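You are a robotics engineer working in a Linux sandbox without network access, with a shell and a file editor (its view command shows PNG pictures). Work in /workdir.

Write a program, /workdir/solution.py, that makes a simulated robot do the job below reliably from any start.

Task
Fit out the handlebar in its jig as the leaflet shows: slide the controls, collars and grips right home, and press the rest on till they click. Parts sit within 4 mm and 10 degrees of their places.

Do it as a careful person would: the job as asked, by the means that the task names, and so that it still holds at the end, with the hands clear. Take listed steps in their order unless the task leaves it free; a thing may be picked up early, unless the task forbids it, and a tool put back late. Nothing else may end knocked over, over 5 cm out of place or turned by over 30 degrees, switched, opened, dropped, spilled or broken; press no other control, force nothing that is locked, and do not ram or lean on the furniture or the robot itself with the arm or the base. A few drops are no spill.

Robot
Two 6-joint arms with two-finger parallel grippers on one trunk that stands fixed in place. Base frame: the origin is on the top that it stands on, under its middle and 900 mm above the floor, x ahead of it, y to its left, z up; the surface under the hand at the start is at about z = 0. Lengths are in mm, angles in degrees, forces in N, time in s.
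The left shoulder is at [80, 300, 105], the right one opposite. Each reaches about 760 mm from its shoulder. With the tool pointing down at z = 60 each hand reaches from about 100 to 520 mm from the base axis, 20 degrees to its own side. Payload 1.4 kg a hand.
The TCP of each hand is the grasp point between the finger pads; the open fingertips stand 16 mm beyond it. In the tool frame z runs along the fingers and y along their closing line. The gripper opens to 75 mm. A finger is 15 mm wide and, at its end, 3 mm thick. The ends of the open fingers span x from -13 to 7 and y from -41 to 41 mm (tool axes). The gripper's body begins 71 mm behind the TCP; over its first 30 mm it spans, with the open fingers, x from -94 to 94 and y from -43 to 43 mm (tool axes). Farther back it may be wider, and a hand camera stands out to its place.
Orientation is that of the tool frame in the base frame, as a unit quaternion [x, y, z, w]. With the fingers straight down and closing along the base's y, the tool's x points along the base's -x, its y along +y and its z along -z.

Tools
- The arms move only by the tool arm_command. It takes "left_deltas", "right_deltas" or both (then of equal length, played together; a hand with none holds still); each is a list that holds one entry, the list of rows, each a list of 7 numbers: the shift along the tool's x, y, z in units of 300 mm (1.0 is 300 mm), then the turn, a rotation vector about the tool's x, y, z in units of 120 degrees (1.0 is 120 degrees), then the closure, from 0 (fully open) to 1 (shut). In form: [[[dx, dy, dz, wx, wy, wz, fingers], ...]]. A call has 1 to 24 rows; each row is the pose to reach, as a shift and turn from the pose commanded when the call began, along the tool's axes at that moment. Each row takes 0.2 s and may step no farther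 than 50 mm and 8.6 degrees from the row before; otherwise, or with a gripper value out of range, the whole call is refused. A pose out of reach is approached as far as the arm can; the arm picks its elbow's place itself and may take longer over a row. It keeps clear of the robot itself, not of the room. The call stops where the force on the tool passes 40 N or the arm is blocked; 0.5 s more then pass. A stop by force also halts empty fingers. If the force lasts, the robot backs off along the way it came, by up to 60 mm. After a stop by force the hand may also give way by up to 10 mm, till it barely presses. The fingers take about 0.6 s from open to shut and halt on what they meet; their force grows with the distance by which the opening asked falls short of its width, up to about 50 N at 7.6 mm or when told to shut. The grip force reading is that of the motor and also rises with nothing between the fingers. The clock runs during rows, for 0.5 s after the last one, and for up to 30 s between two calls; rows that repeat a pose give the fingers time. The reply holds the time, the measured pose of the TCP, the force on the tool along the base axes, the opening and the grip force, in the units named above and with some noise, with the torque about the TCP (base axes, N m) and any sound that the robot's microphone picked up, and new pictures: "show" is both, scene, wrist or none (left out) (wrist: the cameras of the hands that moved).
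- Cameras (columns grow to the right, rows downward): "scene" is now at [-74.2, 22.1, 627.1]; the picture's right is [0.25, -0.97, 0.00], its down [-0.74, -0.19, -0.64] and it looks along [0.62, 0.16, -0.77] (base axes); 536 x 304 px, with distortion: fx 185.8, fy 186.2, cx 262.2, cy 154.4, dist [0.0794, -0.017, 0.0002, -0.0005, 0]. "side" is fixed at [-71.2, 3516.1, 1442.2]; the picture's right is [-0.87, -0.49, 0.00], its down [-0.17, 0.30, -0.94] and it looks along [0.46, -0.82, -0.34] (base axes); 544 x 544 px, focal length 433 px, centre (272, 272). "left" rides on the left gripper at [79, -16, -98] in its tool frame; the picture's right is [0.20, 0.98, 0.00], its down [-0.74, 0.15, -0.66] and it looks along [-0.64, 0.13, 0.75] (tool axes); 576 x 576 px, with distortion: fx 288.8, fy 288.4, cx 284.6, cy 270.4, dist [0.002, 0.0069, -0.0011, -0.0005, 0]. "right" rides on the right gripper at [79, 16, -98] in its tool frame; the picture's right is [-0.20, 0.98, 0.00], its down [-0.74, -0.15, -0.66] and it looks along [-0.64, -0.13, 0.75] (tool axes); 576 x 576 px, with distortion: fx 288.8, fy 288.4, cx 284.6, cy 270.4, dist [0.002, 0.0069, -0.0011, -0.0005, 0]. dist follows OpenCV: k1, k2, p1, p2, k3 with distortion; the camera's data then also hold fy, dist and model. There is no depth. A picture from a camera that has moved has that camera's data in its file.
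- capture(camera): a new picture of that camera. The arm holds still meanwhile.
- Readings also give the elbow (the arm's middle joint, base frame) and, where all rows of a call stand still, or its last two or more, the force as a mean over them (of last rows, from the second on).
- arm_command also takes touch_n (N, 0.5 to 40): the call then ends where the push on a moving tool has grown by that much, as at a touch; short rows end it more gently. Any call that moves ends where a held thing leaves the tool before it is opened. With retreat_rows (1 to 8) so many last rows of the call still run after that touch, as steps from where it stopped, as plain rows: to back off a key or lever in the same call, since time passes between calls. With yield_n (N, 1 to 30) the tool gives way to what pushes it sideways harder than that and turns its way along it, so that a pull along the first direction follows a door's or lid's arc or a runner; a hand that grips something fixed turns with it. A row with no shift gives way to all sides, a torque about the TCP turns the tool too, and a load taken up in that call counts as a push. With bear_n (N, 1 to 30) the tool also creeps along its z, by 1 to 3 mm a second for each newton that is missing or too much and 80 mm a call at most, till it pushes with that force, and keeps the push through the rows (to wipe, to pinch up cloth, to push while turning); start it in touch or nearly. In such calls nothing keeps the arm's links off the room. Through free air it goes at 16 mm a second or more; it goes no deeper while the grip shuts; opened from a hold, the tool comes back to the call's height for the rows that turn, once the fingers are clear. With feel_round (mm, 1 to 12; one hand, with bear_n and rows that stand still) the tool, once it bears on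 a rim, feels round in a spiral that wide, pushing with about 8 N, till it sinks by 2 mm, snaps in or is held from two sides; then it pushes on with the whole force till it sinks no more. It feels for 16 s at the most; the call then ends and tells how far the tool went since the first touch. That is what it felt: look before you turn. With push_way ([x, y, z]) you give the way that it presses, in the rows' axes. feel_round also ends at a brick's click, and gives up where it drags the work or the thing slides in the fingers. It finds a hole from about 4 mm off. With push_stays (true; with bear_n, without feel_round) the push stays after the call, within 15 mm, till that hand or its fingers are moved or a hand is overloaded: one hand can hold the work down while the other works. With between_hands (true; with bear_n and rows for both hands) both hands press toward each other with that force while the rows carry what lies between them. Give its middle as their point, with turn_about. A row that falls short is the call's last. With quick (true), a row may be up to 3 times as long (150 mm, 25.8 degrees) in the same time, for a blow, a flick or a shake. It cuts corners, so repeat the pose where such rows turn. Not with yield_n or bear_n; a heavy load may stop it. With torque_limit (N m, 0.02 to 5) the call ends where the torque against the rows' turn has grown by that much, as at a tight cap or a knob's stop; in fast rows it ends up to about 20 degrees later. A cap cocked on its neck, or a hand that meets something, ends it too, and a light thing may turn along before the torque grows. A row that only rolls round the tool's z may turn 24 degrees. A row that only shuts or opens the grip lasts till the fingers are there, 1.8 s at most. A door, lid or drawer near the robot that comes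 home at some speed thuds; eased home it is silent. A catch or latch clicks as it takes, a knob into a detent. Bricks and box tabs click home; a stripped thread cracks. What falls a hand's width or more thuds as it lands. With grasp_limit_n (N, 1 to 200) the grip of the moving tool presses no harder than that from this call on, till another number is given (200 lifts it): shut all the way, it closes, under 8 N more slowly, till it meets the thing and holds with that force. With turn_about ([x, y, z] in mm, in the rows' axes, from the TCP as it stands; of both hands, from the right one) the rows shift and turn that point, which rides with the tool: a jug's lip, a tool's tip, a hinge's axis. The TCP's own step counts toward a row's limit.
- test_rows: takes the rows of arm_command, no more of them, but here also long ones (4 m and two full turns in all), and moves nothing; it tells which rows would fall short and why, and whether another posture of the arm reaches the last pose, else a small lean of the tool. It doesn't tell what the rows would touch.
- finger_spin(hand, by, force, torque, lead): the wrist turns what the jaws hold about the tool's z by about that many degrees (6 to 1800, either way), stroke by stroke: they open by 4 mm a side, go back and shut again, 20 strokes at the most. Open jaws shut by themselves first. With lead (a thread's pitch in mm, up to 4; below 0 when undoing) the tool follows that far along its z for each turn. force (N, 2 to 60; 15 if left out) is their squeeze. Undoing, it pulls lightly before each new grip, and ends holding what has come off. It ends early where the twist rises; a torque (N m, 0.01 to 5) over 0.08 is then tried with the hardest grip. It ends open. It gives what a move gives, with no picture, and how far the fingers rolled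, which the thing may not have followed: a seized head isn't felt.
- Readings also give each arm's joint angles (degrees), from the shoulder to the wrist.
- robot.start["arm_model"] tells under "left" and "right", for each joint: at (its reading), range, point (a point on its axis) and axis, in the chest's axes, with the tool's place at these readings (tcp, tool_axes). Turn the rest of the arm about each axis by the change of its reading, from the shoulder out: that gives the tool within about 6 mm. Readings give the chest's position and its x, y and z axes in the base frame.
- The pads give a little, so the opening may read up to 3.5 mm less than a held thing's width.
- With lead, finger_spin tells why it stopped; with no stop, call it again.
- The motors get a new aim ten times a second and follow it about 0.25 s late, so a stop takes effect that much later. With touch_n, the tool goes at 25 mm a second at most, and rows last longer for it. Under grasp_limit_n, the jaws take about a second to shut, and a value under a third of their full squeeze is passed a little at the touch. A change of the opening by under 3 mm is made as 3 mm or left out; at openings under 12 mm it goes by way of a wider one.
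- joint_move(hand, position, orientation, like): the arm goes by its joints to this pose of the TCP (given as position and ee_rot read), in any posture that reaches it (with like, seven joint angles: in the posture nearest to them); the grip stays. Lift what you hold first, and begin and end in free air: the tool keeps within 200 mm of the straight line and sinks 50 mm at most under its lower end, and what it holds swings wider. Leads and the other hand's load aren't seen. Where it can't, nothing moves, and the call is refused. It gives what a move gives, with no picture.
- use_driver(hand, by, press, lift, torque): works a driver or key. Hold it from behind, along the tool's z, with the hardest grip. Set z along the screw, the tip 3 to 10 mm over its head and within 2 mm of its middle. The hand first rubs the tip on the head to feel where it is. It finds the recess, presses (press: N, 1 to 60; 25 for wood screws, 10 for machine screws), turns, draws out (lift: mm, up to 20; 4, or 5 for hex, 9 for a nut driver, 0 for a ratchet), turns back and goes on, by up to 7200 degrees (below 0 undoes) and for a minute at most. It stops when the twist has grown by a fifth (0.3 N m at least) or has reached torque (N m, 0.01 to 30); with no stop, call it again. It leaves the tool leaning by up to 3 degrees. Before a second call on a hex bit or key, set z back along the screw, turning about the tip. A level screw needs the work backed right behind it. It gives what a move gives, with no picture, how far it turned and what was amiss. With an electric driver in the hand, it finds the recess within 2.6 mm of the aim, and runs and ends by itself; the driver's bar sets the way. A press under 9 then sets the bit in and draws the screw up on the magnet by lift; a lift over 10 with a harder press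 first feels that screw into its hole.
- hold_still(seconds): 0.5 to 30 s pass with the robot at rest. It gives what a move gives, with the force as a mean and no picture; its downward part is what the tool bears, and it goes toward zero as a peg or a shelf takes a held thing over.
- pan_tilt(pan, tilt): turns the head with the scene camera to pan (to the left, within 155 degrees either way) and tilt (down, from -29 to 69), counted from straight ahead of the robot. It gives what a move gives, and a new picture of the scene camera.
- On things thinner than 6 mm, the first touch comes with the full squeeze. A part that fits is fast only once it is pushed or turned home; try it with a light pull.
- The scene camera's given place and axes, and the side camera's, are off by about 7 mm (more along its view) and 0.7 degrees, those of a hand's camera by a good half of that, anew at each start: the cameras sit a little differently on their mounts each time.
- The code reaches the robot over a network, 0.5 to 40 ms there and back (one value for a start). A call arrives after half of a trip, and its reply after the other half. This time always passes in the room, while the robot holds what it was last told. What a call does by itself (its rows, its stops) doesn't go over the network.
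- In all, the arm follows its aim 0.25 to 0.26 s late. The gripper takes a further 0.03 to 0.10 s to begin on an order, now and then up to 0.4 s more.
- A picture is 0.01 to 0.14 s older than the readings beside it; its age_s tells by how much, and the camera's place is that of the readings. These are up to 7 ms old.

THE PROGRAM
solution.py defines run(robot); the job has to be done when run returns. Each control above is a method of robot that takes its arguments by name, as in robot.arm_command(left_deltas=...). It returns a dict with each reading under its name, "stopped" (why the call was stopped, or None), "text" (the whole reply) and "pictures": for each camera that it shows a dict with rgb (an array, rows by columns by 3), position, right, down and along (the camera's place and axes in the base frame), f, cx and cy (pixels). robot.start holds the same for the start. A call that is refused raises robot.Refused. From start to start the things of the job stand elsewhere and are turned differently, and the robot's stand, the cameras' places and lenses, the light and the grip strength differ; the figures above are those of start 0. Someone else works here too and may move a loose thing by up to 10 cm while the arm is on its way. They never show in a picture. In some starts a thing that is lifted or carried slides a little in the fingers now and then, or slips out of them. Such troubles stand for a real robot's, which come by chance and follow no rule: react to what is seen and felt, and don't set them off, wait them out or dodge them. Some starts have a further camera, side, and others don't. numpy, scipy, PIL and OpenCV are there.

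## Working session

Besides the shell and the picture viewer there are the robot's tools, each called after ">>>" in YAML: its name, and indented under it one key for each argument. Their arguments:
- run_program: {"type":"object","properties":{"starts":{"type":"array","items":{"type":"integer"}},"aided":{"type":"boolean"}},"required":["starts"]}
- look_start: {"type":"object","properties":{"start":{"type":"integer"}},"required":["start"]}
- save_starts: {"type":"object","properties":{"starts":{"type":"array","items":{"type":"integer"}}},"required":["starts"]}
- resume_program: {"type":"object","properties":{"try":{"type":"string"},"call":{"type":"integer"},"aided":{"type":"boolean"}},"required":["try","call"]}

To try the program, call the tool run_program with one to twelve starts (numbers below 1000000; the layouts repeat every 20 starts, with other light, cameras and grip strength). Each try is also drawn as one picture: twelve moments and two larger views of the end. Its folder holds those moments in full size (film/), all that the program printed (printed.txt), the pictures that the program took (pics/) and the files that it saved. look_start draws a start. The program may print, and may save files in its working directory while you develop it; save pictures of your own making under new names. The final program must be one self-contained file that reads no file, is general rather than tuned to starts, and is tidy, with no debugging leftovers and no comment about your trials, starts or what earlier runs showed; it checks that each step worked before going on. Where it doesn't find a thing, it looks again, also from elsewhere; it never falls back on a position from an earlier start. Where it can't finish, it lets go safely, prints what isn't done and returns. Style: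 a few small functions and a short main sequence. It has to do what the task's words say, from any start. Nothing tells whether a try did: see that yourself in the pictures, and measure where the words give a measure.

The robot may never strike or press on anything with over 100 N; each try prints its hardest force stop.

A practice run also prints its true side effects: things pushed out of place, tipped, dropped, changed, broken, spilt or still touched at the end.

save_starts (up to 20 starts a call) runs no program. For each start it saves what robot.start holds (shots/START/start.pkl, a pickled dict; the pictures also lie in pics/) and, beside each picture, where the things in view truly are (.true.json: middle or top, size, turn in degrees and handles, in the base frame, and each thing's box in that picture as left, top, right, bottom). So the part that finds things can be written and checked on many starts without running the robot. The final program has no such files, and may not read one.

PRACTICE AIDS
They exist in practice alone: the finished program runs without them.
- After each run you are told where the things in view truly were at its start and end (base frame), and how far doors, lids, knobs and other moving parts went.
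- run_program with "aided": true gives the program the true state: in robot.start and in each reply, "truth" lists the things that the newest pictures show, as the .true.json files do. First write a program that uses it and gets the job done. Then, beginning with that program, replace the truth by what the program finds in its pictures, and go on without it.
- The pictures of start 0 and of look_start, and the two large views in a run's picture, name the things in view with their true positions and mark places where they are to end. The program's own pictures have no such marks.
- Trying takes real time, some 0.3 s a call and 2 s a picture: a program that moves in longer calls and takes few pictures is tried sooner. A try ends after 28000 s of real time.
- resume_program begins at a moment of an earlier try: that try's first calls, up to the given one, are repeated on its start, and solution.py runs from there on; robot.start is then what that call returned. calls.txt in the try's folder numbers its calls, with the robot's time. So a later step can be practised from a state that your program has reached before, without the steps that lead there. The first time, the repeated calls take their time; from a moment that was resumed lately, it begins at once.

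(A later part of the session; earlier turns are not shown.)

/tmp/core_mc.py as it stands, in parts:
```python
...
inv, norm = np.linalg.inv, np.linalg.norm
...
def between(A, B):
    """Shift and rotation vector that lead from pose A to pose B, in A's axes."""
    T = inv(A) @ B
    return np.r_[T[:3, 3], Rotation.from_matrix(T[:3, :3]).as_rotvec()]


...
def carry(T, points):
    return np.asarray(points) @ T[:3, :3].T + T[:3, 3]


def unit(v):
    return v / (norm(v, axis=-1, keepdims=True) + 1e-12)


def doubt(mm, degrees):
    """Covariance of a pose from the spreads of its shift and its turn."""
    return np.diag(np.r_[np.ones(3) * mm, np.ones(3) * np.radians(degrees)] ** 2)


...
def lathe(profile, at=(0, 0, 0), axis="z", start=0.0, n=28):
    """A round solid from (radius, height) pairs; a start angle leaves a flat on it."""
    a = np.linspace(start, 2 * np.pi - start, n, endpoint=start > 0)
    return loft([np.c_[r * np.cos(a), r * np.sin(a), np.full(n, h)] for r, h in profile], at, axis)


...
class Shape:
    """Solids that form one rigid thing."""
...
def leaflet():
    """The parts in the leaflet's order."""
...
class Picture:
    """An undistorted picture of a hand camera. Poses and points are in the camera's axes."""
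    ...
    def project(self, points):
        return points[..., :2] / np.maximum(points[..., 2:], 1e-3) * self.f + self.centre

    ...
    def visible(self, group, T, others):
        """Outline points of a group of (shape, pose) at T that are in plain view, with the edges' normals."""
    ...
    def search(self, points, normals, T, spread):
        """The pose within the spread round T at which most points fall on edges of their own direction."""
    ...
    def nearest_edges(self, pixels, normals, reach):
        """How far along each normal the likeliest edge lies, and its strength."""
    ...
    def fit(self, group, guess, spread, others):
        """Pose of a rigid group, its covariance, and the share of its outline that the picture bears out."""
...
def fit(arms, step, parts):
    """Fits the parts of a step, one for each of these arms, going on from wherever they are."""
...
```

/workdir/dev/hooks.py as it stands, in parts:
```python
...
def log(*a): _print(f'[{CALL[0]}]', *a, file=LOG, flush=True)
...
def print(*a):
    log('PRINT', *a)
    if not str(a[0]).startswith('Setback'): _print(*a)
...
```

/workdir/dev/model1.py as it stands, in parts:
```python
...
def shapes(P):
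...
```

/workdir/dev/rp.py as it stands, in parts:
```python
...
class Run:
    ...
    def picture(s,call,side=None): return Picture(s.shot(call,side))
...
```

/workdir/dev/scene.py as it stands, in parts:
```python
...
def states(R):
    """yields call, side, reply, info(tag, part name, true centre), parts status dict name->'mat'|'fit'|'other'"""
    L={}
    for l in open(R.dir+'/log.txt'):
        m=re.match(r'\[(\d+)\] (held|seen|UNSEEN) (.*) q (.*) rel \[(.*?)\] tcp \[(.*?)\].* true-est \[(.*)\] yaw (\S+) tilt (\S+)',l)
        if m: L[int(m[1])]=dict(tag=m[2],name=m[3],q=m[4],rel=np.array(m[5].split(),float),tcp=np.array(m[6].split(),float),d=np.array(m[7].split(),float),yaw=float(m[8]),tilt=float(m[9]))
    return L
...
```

View /tmp/a.png

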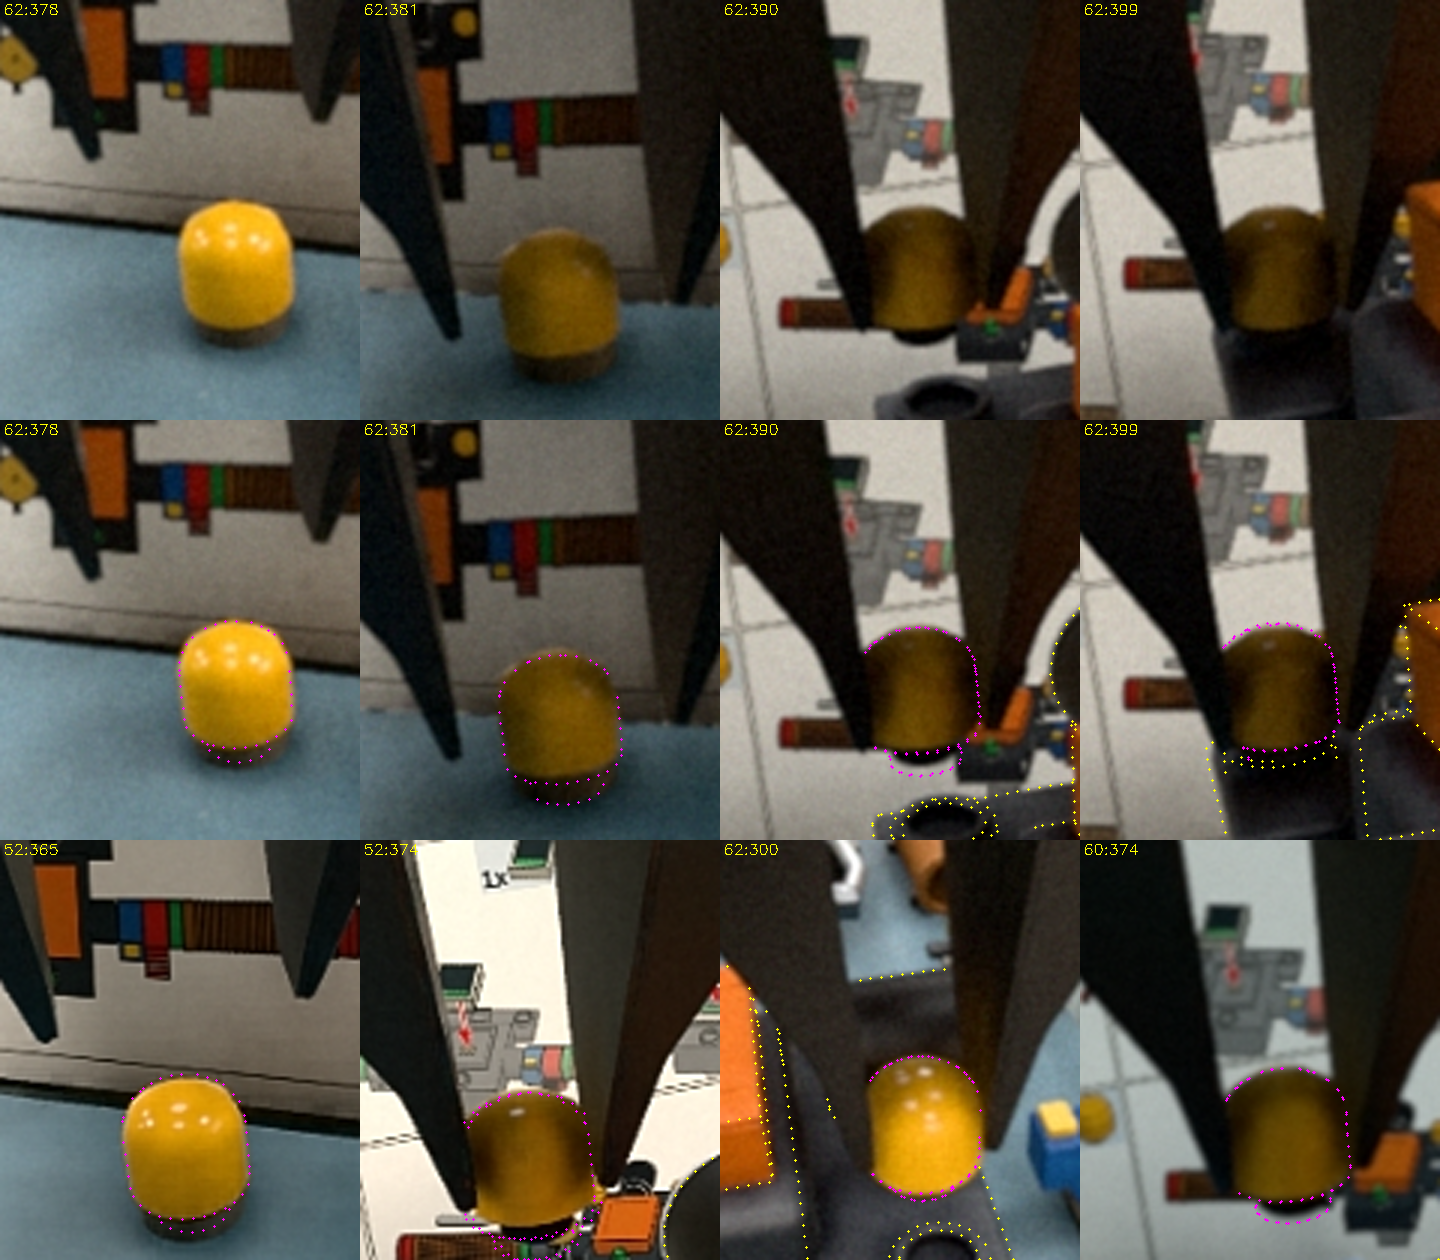

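```bash
cd /workdir && for f in 54 55 56 57; do echo "--- t$f"; head -c 1500 dev/t$f.py; done; echo; cat dev/scene.py
```

```text
--- t54
# along-ray error of free-depth fits of held parts, by tone curve
exec(open('/workdir/dev/scene.py').read()); import collections
def toned(P,gamma):
    P.tone=cv2.GaussianBlur((P.rgb.astype(np.float32)+10)**gamma,(0,0),0.7); P.gamma=gamma
    P.gx,P.gy=cv2.Scharr(P.tone,-1,1,0)/32,cv2.Scharr(P.tone,-1,0,1)/32
def nearest_edges(self, pixels, normals, reach):
    steps = np.arange(-np.ceil(reach) - 1, np.ceil(reach) + 1.5)
    places = (pixels[:, None] + steps[:, None] * normals[:, None]).astype(np.float32)
    gx, gy, tone = (cv2.remap(g, places, None, cv2.INTER_LINEAR) for g in (self.gx, self.gy, self.tone))
    k=0.5/self.gamma*(tone.mean(1,keepdims=True)+1)**(0.5/self.gamma-1); gx,gy=gx*k,gy*k
    a, b = normals.T[..., None, None]
    strength = np.maximum(norm(gx * a + gy * b, axis=2) - norm(gx * b - gy * a, axis=2), 0)
    before, here, after = strength[:, :-2], strength[:, 1:-1], strength[:, 2:]
    offset = steps[1:-1] + np.clip((before - after) / np.minimum(2 * (before - 2 * here + after), -1e-9), -1, 1)
    merit = ((here >= before) & (here > after)) * np.sqrt(here) * np.exp(-(offset / reach) ** 2)
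    best = np.arange(len(pixels)), merit.argmax(1)
    return offset[best], here[best] * (merit[best] > 0)
Picture.nearest_edges=nearest_edges; Picture.search=lambda s,p,n,T,sp:T
if __name__=='__main__':
  G=[float(a) for a in sys.argv[1].split(',')]
  P={p.name:p for p in leaflet()}; T=collections.defaultdict(list)
  for f in sorted(glob.glob('/tmp/t47_all_*.pkl')):
    R--- t55
exec(open('/workdir/dev/scene.py').read()); import collections
def cap(r,rf,d):
    S=Shape(lathe([(0, 0), (12.7, 0), (12.7, -7), (r, -7), (r, 7-d), (rf, 7), (0, 7)], axis="y")); S.sharp=S.normals[S.sides].prod(1).sum(1)<0.85; return S
V=[CAP,cap(15.7,13.8,1.3),cap(15.8,14,1.5),cap(15.9,14,2)]
for nm in ('right end cap','left end cap'):
  rows=[]
  for f in sorted(glob.glob('/tmp/t47_all_*.pkl')):
    R=Run(f.split('all_')[1][:-4]); O_=[o for o in pickle.load(open(f,'rb')) if o['e'] and o['e']['name']==nm and o['opening']>5]
    if not O_: continue
    S=[o for o in O_ if o['e']['tag']=='seen' and o['e']['rel'][2]<-40]; H=[o for o in O_ if o['e']['tag']=='held' and o['e']['rel'][2]>-10][1]; row=[]
    for S_ in V:
        for o,sp in ((S[0],None),(S[-1],None),(H,doubt(4,1.5))):
            ff=[x for x in R.fits if x['call']==o['call'] and x['group'][0][0]=='CAP'][0]; pic=R.picture(o['call'])
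            X,_,q=pic.fit([(S_,np.eye(4))],ff['guess'],ff['spread'] if sp is None else sp,shapes(ff['others'])); est=o['camera']@X
            row.append(((o['e']['true']-o['shift']-est[:3,3])@unit(est[:3,3]-o['camera'][:3,3]),q*100))
    rows.append(row); print(f[-6:-4],' | '.join(' '.join('%4.1f'%x[0] for x in row[i:i+3]) for i in range(0,len(row),3)))
  A=np.array(rows); print(nm,'mean',A[...,0].mean(0),'\n  sd',A[...,0].std(0),'\n  q',A[...,1].mean(0))
--- t56
# t56.py tag part nth starts... : draws the replayed jig fit at the nth look near the fitting
exec(open('/workdir/dev/scene.py').read()); ims=[]
for s in sys.argv[4:]:
    name=f'017_start{s}'; O_=[o for o in pickle.load(open(f'/tmp/t47_{sys.argv[1]}_{name}.pkl','rb')) if o['e'] and o['e']['tag']=='held' and o['e']['name']==sys.argv[2] and o['e']['rel'][2]>-10]
    for o in O_[:5]: print(s,o['call'],'q%.2f'%o['quality'],o['n'],'moved',o['camera'][:3,3]-o['before'][:3,3],'cam',o['camera'][:3,3],'old d',o['e']['d'],'shift',o['shift'])
    o=O_[int(sys.argv[3])]
    for c,side,r,k,parts,e,shift,R in walk(name):
        if c==o['call']:
            P=R.picture(c); eye=inv(o['camera']); fixed=[(JIG,np.eye(4))]+[(p.shape,p.pose) for p in parts if p.state=='fit']
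            others=[(p.shape,eye@p.pose) for p in parts if p.state!='fit']+[(sh,inv(o['mount'])@T) for sh,T in hand(o['opening'])]
            ims.append(overlay(P,[(fixed,eye,others,(0,255,255))],2,(130,170,440,420))); break
sheet('dev/o2.png',ims,2)
--- t57
exec(open('/workdir/dev/scene.py').read())
for s in (32,34,39,40,44,45,48,49,51):
    name=f'017_start{s}'; out=[]
    for tag in sys.argv[2:]:
        O_=[o for o in pickle.load(open(f'/tmp/t47_{tag}_{name}.pkl','rb')) if o['e'] and o['e']['name']==sys.argv[1]][:7]
        out.append(' '.join('%s%d:%.1f'%(o['e']['tag'][0],o['quality']*100,(o['camera'][:3,3]-o['before'][:3,3])[1]) for o in O_)+' cam %.1f'%O_[-1]['camera'][1,3])
    print(s,' | '.join(out))

# reconstructs the scene of recorded runs from the truth: for each picture call, side, fitted parts, held part
exec(open('/workdir/dev/rp.py').read().split("if __name__")[0]); import re
exec('KNOWN'+open('/workdir/dev/hooks.py').read().split('\nKNOWN')[1].split('\nmain')[0])
O=np.array([250,70,94.])
def mid(p,T): sk=carry(T,p.shape.skin); return (sk.min(0)+sk.max(0))/2
def start_of(name):
    f=f'/workdir/shots/{int(name.split("start")[1])}/start.pkl'
    class R: start=pickle.load(open(f,'rb'))
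    return R
def states(R):
    """yields call, side, reply, info(tag, part name, true centre), parts status dict name->'mat'|'fit'|'other'"""
    L={}
    for l in open(R.dir+'/log.txt'):
        m=re.match(r'\[(\d+)\] (held|seen|UNSEEN) (.*) q (.*) rel \[(.*?)\] tcp \[(.*?)\].* true-est \[(.*)\] yaw (\S+) tilt (\S+)',l)
        if m: L[int(m[1])]=dict(tag=m[2],name=m[3],q=m[4],rel=np.array(m[5].split(),float),tcp=np.array(m[6].split(),float),d=np.array(m[7].split(),float),yaw=float(m[8]),tilt=float(m[9]))
    return L
END={'light switch':(-5,-65),'bell':(-4,65),'throttle':(-10,-83),'left collar':(0,97),'right collar':(0,-97),'left grip':(0,152),'right grip':(0,-152),'left end cap':(0,209.4),'right end cap':(0,-209.6),'display':(6,0),'cover':(6,0),'key':(-40,0),'lamp':(67,0)}
def key_of(p): return {'end cap':'cap','signal':'signal','lever':'brake'}.get(p.name.split(' ',1)[-1],p.name.split()[-1])
def truth_of(p,truth,near):
    k=key_of(p); c=[t for t in truth or [] if k in t['name'] and (k not in('grip','display') or t['name'].split()[-1]==k)]
    return min(c,key=lambda t:norm(t['centre']-O-near),default=None)
def rest(p):
    return p.at_rest()
def walk(name):
    """yields (call, side, reply, kw, parts, work(log entry or None), shift) for every call; parts carry .state"""
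    R=Run(name); L=states(R); parts=leaflet(); byname={p.name:p for p in parts}; order=[]
    for l in open(R.dir+'/log.txt'):
        m=re.match(r'\[(\d+)\] PLAN (.*) (left|right) t',l)
        if m: order.append((int(m[1]),m[2]))
    for p in parts:
        p.start=pose(np.r_[np.subtract(KNOWN[p.name],(250,70)),0],p.home[:3,:3])@p.lying; p.pose=p.start; p.state='mat'; p.true=mid(p,p.start); p.begun=False
    shift=np.zeros(3)
    for i,(n,k,r) in enumerate(R.rec):
        c=i+1; work=[nm for cc,nm in order if cc<c][-1:] ; e=L.get(c)
        for nm in work: byname[nm].begun=True
        if k.get('show'):
            for p in parts:
                tr=r.get('truth') or []
                if p.shape is SIGNAL:
                    o=[x for x in parts if x.shape is SIGNAL and x is not p][0]
                    tr=[t for t in tr if norm(t['centre']-O-o.true)>3 or p.name not in work and norm(t['centre']-O-p.true)<norm(t['centre']-O-o.true)]
                    if p.name not in work: tr=[t for t in tr if norm(t['centre']-O-p.true)<8]
                t=truth_of(p,tr,p.true)
                if t is not None and (np.sign(t['centre'][1]-70)==np.sign(p.true[1]) or p.shape not in(COLLAR,GRIP,CAP)): p.true=t['centre']-O
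            done=[p for p in parts if p.begun and p.name not in work and norm((p.true-mid(p,rest(p))-shift)[[0,2]])<8 and abs((p.true-mid(p,rest(p))-shift)[1])<12]
            use=[p for p in done if p.shape not in (BRAKE,SIGNAL)]
            if len(use)>2:
                E=np.array([p.true[:2]-END[p.name] for p in use]); Y=np.array([END[p.name][1] for p in use])
                a,b=np.linalg.lstsq(np.c_[np.ones(len(Y)),Y],E[:,0],rcond=None)[0]; at=byname[work[0]].home[1,3] if work else 0
                shift=np.array([(a+b*at)*(abs(E[:,0]).max()>1),np.mean(E[:,1])*(abs(np.mean(E[:,1]))>0.6),0])
            for p in parts:
                if p in done: p.state,p.pose='fit',rest(p)
                elif norm(p.true-mid(p,p.start))<6: p.state,p.pose='mat',p.start
                else: p.state,p.pose='other',pose(p.true-mid(p,pose(R=p.home[:3,:3])),p.home[:3,:3])
            if e:
                p=byname[e['name']]; e['part']=p
                if p.state=='fit' and (e['tag']=='held'): p.state='other'
        yield c,R.side.get(c),r,k,parts,e,shift,R
class Replay(View):
    def __init__(s,arm,shot):
        Picture.__init__(s,shot); s.camera=arm.tool()@arm.mount; s.hand=[(shape,inv(arm.mount)@T) for shape,T in hand(arm.opening)]
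def movers(arms,k):
    return [a for sd,a in arms.items() if sd+'_deltas' in k or k.get('hand')==sd]
def seat(arm,R,c):
    f=[f for f in R.fits if f['call']==c and f['group'][0][0]=='JIG']
    if len(f)>=5 and f[4]['spread'][0,0]>150:
        T=inv(f[4]['guess'])@inv(arm.mount); arm.base=T@inv(arm.foot@arm.chain(arm.q)[0]); arm.located=True
```

```bash
cd /workdir && export OMP_NUM_THREADS=1 OPENBLAS_NUM_THREADS=1; cat > dev/t66.py <<'E'
# refit the signal's / key's shape to views in which the jig gives the camera's pose and the truth gives the part's
exec(open('/workdir/dev/scene.py').read())
dotted=lambda q:np.zeros((1,3)); Picture.search=lambda s,p,n,T,sp:T
kind=sys.argv[1]; V=[]
for s in range(52,64):
    R=Run(f'019_start{s}'); L=states(R); n={}
    for c,e in L.items():
        if kind not in e['name'] or norm(e['rel'][:3])>45: continue
        F=[f for f in R.fits if f['call']==c]; J=[f for f in F if f['group'][0][0]=='JIG']; P=[f for f in F if f['group'][0][0]==kind.upper()]
        if not J or not P or max(f['out'][2] for f in J)<0.66: continue
        if e['tag']=='held' and (e['rel'][2]<9 or e['tilt']>13): continue
        k=(e['name'],e['tag']); n[k]=n.get(k,0)+1
        if n[k]>(3 if e['tag']=='held' else 1): continue
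        W=max(J,key=lambda f:f['out'][2])['out'][0]; T=P[0]['out'][0].copy()
        home=[p for p in leaflet() if p.name==e['name']][0].home if not V else V[0]['homes'][e['name']]
        T[:3,3]=carry(W,home[:3,3]+e['rel'][:3]+e['d'])
        V.append(dict(pic=R.picture(c),T0=T,T=T,others=shapes(P[0]['others']),tag=k,s=s,c=c,homes=V[0]['homes'] if V else {p.name:p.home for p in leaflet()}))
print(len(V))
def signal(p):
    r,z0,z1,top,rp,zb,flat=p
    return Shape(lathe([(0,z0),(r,z0)]+[(flat+(r-flat)*np.cos(a),z1+(top-z1)*np.sin(a)) for a in np.linspace(0,np.pi/2,6)]+[(0,top)]),lathe([(0,zb),(rp,zb),(rp,z0)]))
def key(p):
    r,zb,z1,top,rt=p
    return Shape(lathe([(0,zb),(r,zb),(r,z1),(rt,top),(0,top)]))
make=globals()[kind]; p=np.array({'signal':[9.9,5.8,16.3,23.3,6.2,0,0.1],'key':[6.8,0,13.2,14.6,5.4]}[kind])
def cost(p):
    S=make(p); out=[]
    for v in V:
        pts,nr=v['pic'].visible([(S,np.eye(4))],v['T'],v['others'])
        if len(pts)<5: continue
        off,st=v['pic'].nearest_edges(v['pic'].project(carry(v['T'],pts)),nr,3)
        out.append(np.mean(np.minimum(st/0.3,1)/(1+(off/1.0)**2)))
    return -np.mean(out)
def refit(p,free=False):
    S=make(p); E=collections.defaultdict(list)
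    for v in V:
        ray=np.r_[unit(carry(inv(v['T0']),np.zeros(3))),0,0,0]
        T,_,q=v['pic'].fit([(S,np.eye(4))],v['T0'],doubt(0.4,(1,1,0.01))+(16*np.outer(ray,ray) if free else 0),v['others'])
        if not free: v['T']=T
        E[v['tag']].append((norm(T[:3,3])-norm(v['T0'][:3,3]),q,*between(v['T0'],T)[:3]))
    for k,e in E.items(): print('  ',k,len(e),'depth %.1f sd %.1f q %.2f'%(np.mean(e,0)[0],np.std(e,0)[0],np.mean(e,0)[1]),np.mean(e,0)[2:])
import collections
refit(p,True)
for it,step in enumerate((0.6,0.6,0.3,0.3,0.15)):
    with open(os.devnull,'w') as f:
        so=sys.stdout; sys.stdout=f; refit(p); sys.stdout=so
    best=cost(p)
    for i in range(len(p)):
        for sg in (1,-1):
            moved=False
            while True:
                t=p.copy(); t[i]+=sg*step; c=cost(t) if t[-1]>0 else 0
                if c>=best: break
                p,best,moved=t,c,True
            if moved: break
    print(p.round(2).tolist(),round(best,3),flush=True)
refit(p,True)
E
(python dev/t66.py key > /tmp/k.txt 2>&1 &); timeout 570 python dev/t66.py signal; cat /tmp/k.txt
```

```text
96
   ('right signal', 'held') 36 depth 0.3 sd 1.6 q 0.72 [ 0.3  0.2 -0.1]
   ('right signal', 'seen') 12 depth -1.5 sd 0.8 q 0.98 [-0.4 -0.8  1.1]
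   ('left signal', 'held') 36 depth 3.6 sd 1.2 q 0.61 [ 2.9  1.3 -1.8]
   ('left signal', 'seen') 12 depth 2.5 sd 1.6 q 0.84 [ 1.7  0.7 -1.7]
[9.9, 5.8, 16.3, 22.7, 5.0, 0.0, 1.3] -0.667
[9.9, 5.8, 16.3, 22.7, 5.0, 0.0, 0.1] -0.686
[9.9, 5.8, 16.3, 22.7, 5.0, 0.3, 0.1] -0.691
[9.9, 5.8, 16.3, 22.7, 5.3, 0.6, 0.1] -0.697
[9.9, 5.8, 16.3, 22.7, 5.6, 0.75, 0.1] -0.703
   ('right signal', 'held') 36 depth -1.0 sd 1.6 q 0.84 [-0.1 -0.6  0.8]
   ('right signal', 'seen') 12 depth -1.9 sd 0.8 q 0.98 [-0.5 -1.1  1.5]
   ('left signal', 'held') 36 depth 1.5 sd 1.2 q 0.72 [ 1.1  0.5 -0.8]
   ('left signal', 'seen') 12 depth 1.8 sd 1.3 q 0.83 [ 1.2  0.5 -1.2]
48
   ('key', 'held') 36 depth -0.5 sd 1.0 q 0.69 [-0.1  0.1  0.4]
   ('key', 'seen') 12 depth -2.7 sd 0.6 q 0.83 [-0.9 -0.3  2.1]
[6.8, 0.0, 13.2, 14.0, 5.4] -0.666
[6.8, 0.0, 13.2, 14.0, 5.4] -0.66
[6.8, 0.0, 13.2, 14.0, 5.4] -0.66
[6.8, 0.0, 13.2, 14.0, 5.4] -0.66
[6.95, 0.3, 13.35, 14.0, 5.4] -0.687
   ('key', 'held') 36 depth -0.5 sd 1.1 q 0.70 [-0.1  0.1  0.3]
   ('key', 'seen') 12 depth -1.1 sd 0.6 q 0.93 [-0.4 -0.1  0.8]
```

```bash
cd /workdir && export OMP_NUM_THREADS=1 OPENBLAS_NUM_THREADS=1; sed '/^refit(p,True)/,$d' dev/t66.py > /tmp/t66h.py; cat >> /tmp/t66h.py <<'E'
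for p in eval(sys.argv[2]): print(p); refit(np.array(p),True)
E
sed -i "s/print('  ',k,len(e),'depth %.1f sd %.1f q %.2f'%(np.mean(e,0)\[0\],np.std(e,0)\[0\],np.mean(e,0)\[1\]),np.mean(e,0)\[2:\])/print(k[0][0]+k[1][0],'%.1f sd %.1f q %.2f'%(np.mean(e,0)[0],np.std(e,0)[0],np.mean(e,0)[1]),end=' | ')/" /tmp/t66h.py
python /tmp/t66h.py signal "[[10,6,16,22.7,5.6,0.7,0.1],[10.1,6.2,16,22.7,5.6,0.8,0.1],[10.1,6.2,15.5,22.7,5.6,0.8,0.1],[10.1,6.4,16.3,22.6,5.6,1,0.1],[10,6.4,16.3,22.7,5.5,1,0.1],[10,6.2,16.3,22.9,5,0.5,0.1],[10,6,16,23,5,0,0.1],[10,6.6,16.3,22.7,5.5,1.2,0.1]]"
```

```text
96
[10, 6, 16, 22.7, 5.6, 0.7, 0.1]
rh -1.1 sd 1.5 q 0.82 | rs -1.6 sd 0.8 q 0.96 | lh 1.2 sd 1.1 q 0.74 | ls 1.8 sd 1.4 q 0.79 | [10.1, 6.2, 16, 22.7, 5.6, 0.8, 0.1]
rh -1.0 sd 1.4 q 0.82 | rs -0.9 sd 0.7 q 0.95 | lh 1.1 sd 1.1 q 0.74 | ls 2.1 sd 1.4 q 0.75 | [10.1, 6.2, 15.5, 22.7, 5.6, 0.8, 0.1]
rh -1.6 sd 1.3 q 0.80 | rs -1.3 sd 0.8 q 0.95 | lh 0.8 sd 1.1 q 0.74 | ls 1.7 sd 1.2 q 0.75 | [10.1, 6.4, 16.3, 22.6, 5.6, 1, 0.1]
rh -1.2 sd 1.4 q 0.80 | rs -0.8 sd 0.7 q 0.96 | lh 0.8 sd 1.2 q 0.72 | ls 2.2 sd 1.3 q 0.68 | [10, 6.4, 16.3, 22.7, 5.5, 1, 0.1]
rh -1.5 sd 1.5 q 0.81 | rs -1.6 sd 0.7 q 0.97 | lh 0.8 sd 1.2 q 0.71 | ls 1.7 sd 1.4 q 0.66 | [10, 6.2, 16.3, 22.9, 5, 0.5, 0.1]
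rh -0.8 sd 1.5 q 0.82 | rs -1.4 sd 0.8 q 0.97 | lh 1.6 sd 1.1 q 0.72 | ls 2.1 sd 1.3 q 0.74 | [10, 6, 16, 23, 5, 0, 0.1]
rh -0.6 sd 1.5 q 0.83 | rs -1.5 sd 0.8 q 0.97 | lh 2.3 sd 1.1 q 0.71 | ls 2.1 sd 1.5 q 0.82 | [10, 6.6, 16.3, 22.7, 5.5, 1.2, 0.1]
rh -1.7 sd 1.5 q 0.78 | rs -1.8 sd 0.7 q 0.96 | lh 0.5 sd 1.3 q 0.66 | ls 1.8 sd 1.4 q 0.61 | 
```

```bash
cd /workdir && cat > dev/t67.py <<'E'
# jumps of the part in the hand between successive looks, in free air
import re,sys,glob,numpy as np
for run in sys.argv[1:]:
  for f in sorted(glob.glob(f'/workdir/runs/{run}_*/log.txt')):
    prev=None; touched=False
    for l in open(f):
        if re.search(r'>> (press|slide|let_go|recover)|TRY',l): prev=None
        if 'PLAN' in l: prev=None; n=0
        m=re.match(r'\[(\d+)\] (held|seen) (.*) q (.*) rel \[(.*?)\] tcp \[(.*?)\].* op (\S+)(?: true-est \[(.*)\] yaw (\S+) tilt (\S+))?',l)
        if not m: continue
        t=np.array(m[6].split(),float); d=np.array((m[8] or '0 0 0').split(),float); n+=m[2]=='held'
        if prev and m[2]=='held' and n<4 and m[3]==prev[0] and (np.linalg.norm(t-prev[1])>4.5 or np.linalg.norm(d-prev[2])>5.5):
            print(f.split('/')[3],m[1],m[3],'look',n,'q',m[4],'tcp',prev[1],'->',t,'d',prev[2],'->',d,'op',m[7],'tilt',m[10])
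        prev=(m[3],t,d)
E
python dev/t67.py 014 017 019 | sed 's/  */ /g; s/\[ /[/g; s/_start/:/' | cut -c1-170
```

```text
014:34 425 right signal look 2 q j55 58 100 tcp [-0.3 -0.5 25.7] -> [0.7 4.2 20.9] d [0.2 2.2 -1.5] -> [0.2 4.3 -4.2] op 18.5 tilt 0
014:39 318 left end cap look 1 q 54 82 tcp [1.4 3.7 13.7] -> [-0.5 8.4 17.3] d [-1. -1.9 1.8] -> [-1.8 2.9 5.2] op 30.8 tilt 90
014:40 224 brake lever look 1 q j76 73 61 tcp [6.3 8.5 41.6] -> [13.7 8.3 10.2] d [1.2 -0.7 -3.2] -> [-1.4 0.6 -3.2] op 59.2 tilt 9
014:41 213 right grip look 2 q j73 84 83 tcp [0. 4.5 9.1] -> [-0. 4.6 9.2] d [-3.3 -1.1 -3.4] -> [-0.8 -1. 2.2] op 28.3 tilt 90
017:34 494 lamp look 2 q j53 55 80 tcp [0.6 3.7 9.1] -> [0.8 1.4 15.8] d [-1.2 -0.2 -1.1] -> [-2.8 -1.6 -1.4] op 31.9 tilt 0
017:34 638 brake lever look 1 q 74 61 tcp [2. 10. 41.7] -> [13. 6.9 9.5] d [-1.4 4.3 -4.5] -> [-1.9 2. -3.7] op 58.5 tilt 10
017:39 540 lamp look 1 q 44 72 tcp [0.9 3.7 10.8] -> [1. 0.7 18.8] d [0.1 0.4 0.6] -> [0. -1.8 -0.7] op 31.9 tilt 1
017:39 714 brake lever look 1 q 47 58 tcp [15.4 11.8 11.3] -> [11.7 8.3 11. ] d [1.1 6.4 -3. ] -> [-2.5 10.2 -2.6] op 57.8 tilt 10
017:39 731 brake lever look 1 q 75 75 tcp [7. 2.6 43.3] -> [13.6 7.3 9.9] d [-0.7 1.8 -3.1] -> [-0.1 0.9 -4.2] op 58.9 tilt 10
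017:39 804 brake lever look 1 q 71 48 tcp [8.8 5.7 45.4] -> [13.1 7. 9.6] d [-0.9 2.5 -0.8] -> [-0.8 2.7 -2.8] op 58.5 tilt 8
017:40 553 left signal look 2 q 73 75 tcp [-5.8 -2.5 24.4] -> [-5.6 -2.6 24.7] d [-4. -1.8 -0.4] -> [2.1 -4.4 0.4] op 19.0 tilt 1
017:40 598 brake lever look 1 q 68 42 tcp [8.2 2.7 43.8] -> [14. 7.6 10.9] d [0.3 -0.7 -4.9] -> [1.4 -0.5 -4. ] op 58.9 tilt 10
017:44 204 right grip look 2 q j68 75 74 tcp [0.1 5. 8.9] -> [0.1 5. 8.9] d [-1.6 2.2 -2.1] -> [1.4 -0.4 1.8] op 30.4 tilt 90
017:44 484 left signal look 2 q 47 48 tcp [-8. -4.3 23.3] -> [-8. -3.9 23.6] d [-2.6 -0.3 0.2] -> [1.9 -4.3 0.3] op 19.0 tilt 1
017:48 537 left signal look 2 q 75 68 tcp [-6.9 -3.7 23.9] -> [-6.8 -3.6 24.2] d [-1.8 1.3 -0.7] -> [1.9 -2.8 0.1] op 18.9 tilt 1
017:49 578 left signal look 2 q 74 77 tcp [-6.3 -3.2 24.2] -> [-6.1 -3.2 24.5] d [-2.7 1.4 -0.9] -> [1.7 -3.2 0. ] op 18.5 tilt 1
017:49 653 brake lever look 1 q 51 54 tcp [9.9 4. 42.7] -> [11.7 6.6 11.2] d [2.9 4. 0.2] -> [-0.1 6. -1.4] op 58.0 tilt 10
017:51 94 throttle look 1 q 66 63 tcp [-9.3 -10. 0. ] -> [-9.8 -7.9 7.4] d [1.6 -0.3 0.9] -> [1.5 1.9 0.8] op 50.8 tilt 2
017:51 449 key look 1 q j61 17 36 tcp [-2.5 -1.4 34. ] -> [-2.5 0.3 34. ] d [-0.2 -1.6 -2.3] -> [-0. 0.5 -35.5] op 0.0 tilt 0
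017:51 451 key look 2 q j58 22 70 tcp [-2.5 0.3 34. ] -> [8.5 1.5 44.2] d [-0. 0.5 -35.5] -> [8.4 -5.3 -14.9] op 0.0 tilt 0
017:51 453 key look 3 q j53 62 70 tcp [8.5 1.5 44.2] -> [13.1 0.4 47.2] d [8.4 -5.3 -14.9] -> [4.2 -3.1 -10.6] op 0.0 tilt 0
017:51 488 key look 1 q j62 11 57 tcp [-3.2 -1.6 34. ] -> [13. 1.5 46.6] d [-0.5 -1.6 -1.7] -> [14.5 -6.8 -21.6] op 0.0 tilt 0
017:51 490 key look 2 q j58 32 63 tcp [13. 1.5 46.6] -> [20.8 1.2 52.9] d [14.5 -6.8 -21.6] -> [7.3 -3.7 -17.5] op 0.0 tilt 0
017:51 492 key look 3 q j64 57 65 tcp [20.8 1.2 52.9] -> [25.4 0.4 55.2] d [7.3 -3.7 -17.5] -> [2.7 -2. -10.8] op 0.0 tilt 0
017:51 542 key look 1 q j58 16 59 tcp [-2.3 -0.6 34.2] -> [13.8 3. 46.8] d [-0.9 -0.3 -1.9] -> [13.6 -6.4 -21.2] op 0.0 tilt 0
017:51 544 key look 2 q j61 18 67 tcp [13.8 3. 46.8] -> [22.8 4.9 53.7] d [13.6 -6.4 -21.2] -> [6.5 -3.6 -17.2] op 0.0 tilt 0
017:51 546 key look 3 q j66 72 68 tcp [22.8 4.9 53.7] -> [27.6 5.1 56.1] d [6.5 -3.6 -17.2] -> [1.8 -1.7 -8.9] op 0.0 tilt 0
017:51 629 key look 1 q j56 10 56 tcp [-2.2 -0.2 34.2] -> [-6.2 -12. 29. ] d [0.3 -1. -1.6] -> [-8.9 -9.1 -39.8] op 0.0 tilt 0
017:51 631 key look 2 q j58 11 70 tcp [-6.2 -12. 29. ] -> [3.5 -9. 39.5] d [-8.9 -9.1 -39.8] -> [9.5 -3.2 -12.4] op 0.0 tilt 0
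017:51 633 key look 3 q j62 72 88 tcp [3.5 -9. 39.5] -> [8. -8. 43.1] d [9.5 -3.2 -12.4] -> [6.3 -3.1 -11.5] op 0.0 tilt 0
019:52 50 display look 1 q 76 76 tcp [7.2 -1.8 27.5] -> [-0.1 -1.3 27.7] d [-0.5 0.5 0.6] -> [-0.9 0.8 -0.2] op 48.7 tilt 2
019:52 372 left signal look 1 q 54 57 tcp [-6.9 -3.6 54.9] -> [-6.3 -4.8 24.6] d [1.6 0.7 0.8] -> [3.3 -1. -0.2] op 17.9 tilt 0
019:53 237 lamp look 1 q j66 41 72 tcp [-0.1 4.8 11.6] -> [0.4 -1.9 21.8] d [1.1 1.5 2.1] -> [1. -3. -1.5] op 31.7 tilt 1
019:53 395 left signal look 1 q 58 55 tcp [-5.9 -4.3 53.9] -> [-6. -4. 25.7] d [1.4 1.7 0.6] -> [2.5 0.5 -0.5] op 18.0 tilt 2
019:54 31 display look 1 q 65 63 tcp [1.5 9.3 55.4] -> [0.1 7.4 24.7] d [1.6 1.6 0.1] -> [1.1 -0.1 0.2] op 49.2 tilt 0
019:56 36 display look 1 q 51 52 tcp [-2. 11.5 56.4] -> [-0.1 8. 24.8] d [-0.5 2.2 0.2] -> [-0.5 2.3 -1.1] op 49.2 tilt 0
019:57 661 left signal look 1 q 60 58 tcp [-7.5 -2.3 56. ] -> [-6.4 -3.7 24.1] d [-0.6 0.7 0.5] -> [-0.8 0.4 -0.8] op 19.5 tilt 6
019:58 35 display look 1 q 72 68 tcp [7.4 1.6 30.3] -> [-0.3 2. 30. ] d [3.1 2.8 0.2] -> [1.6 2.1 -0.7] op 48.6 tilt 3
019:62 61 display look 1 q 68 66 tcp [-8.2 6. 52. ] -> [0.2 5.5 24. ] d [0.3 0.4 0.3] -> [-0.5 -0.6 -0.2] op 49.0 tilt 1
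019:62 104 cover look 2 q j75 86 87 tcp [-4.3 -0. 22.8] -> [-4.3 -0. 22.9] d [1.2 6.1 2. ] -> [-0.3 -0.1 -0.2] op 53.2 tilt 1
```

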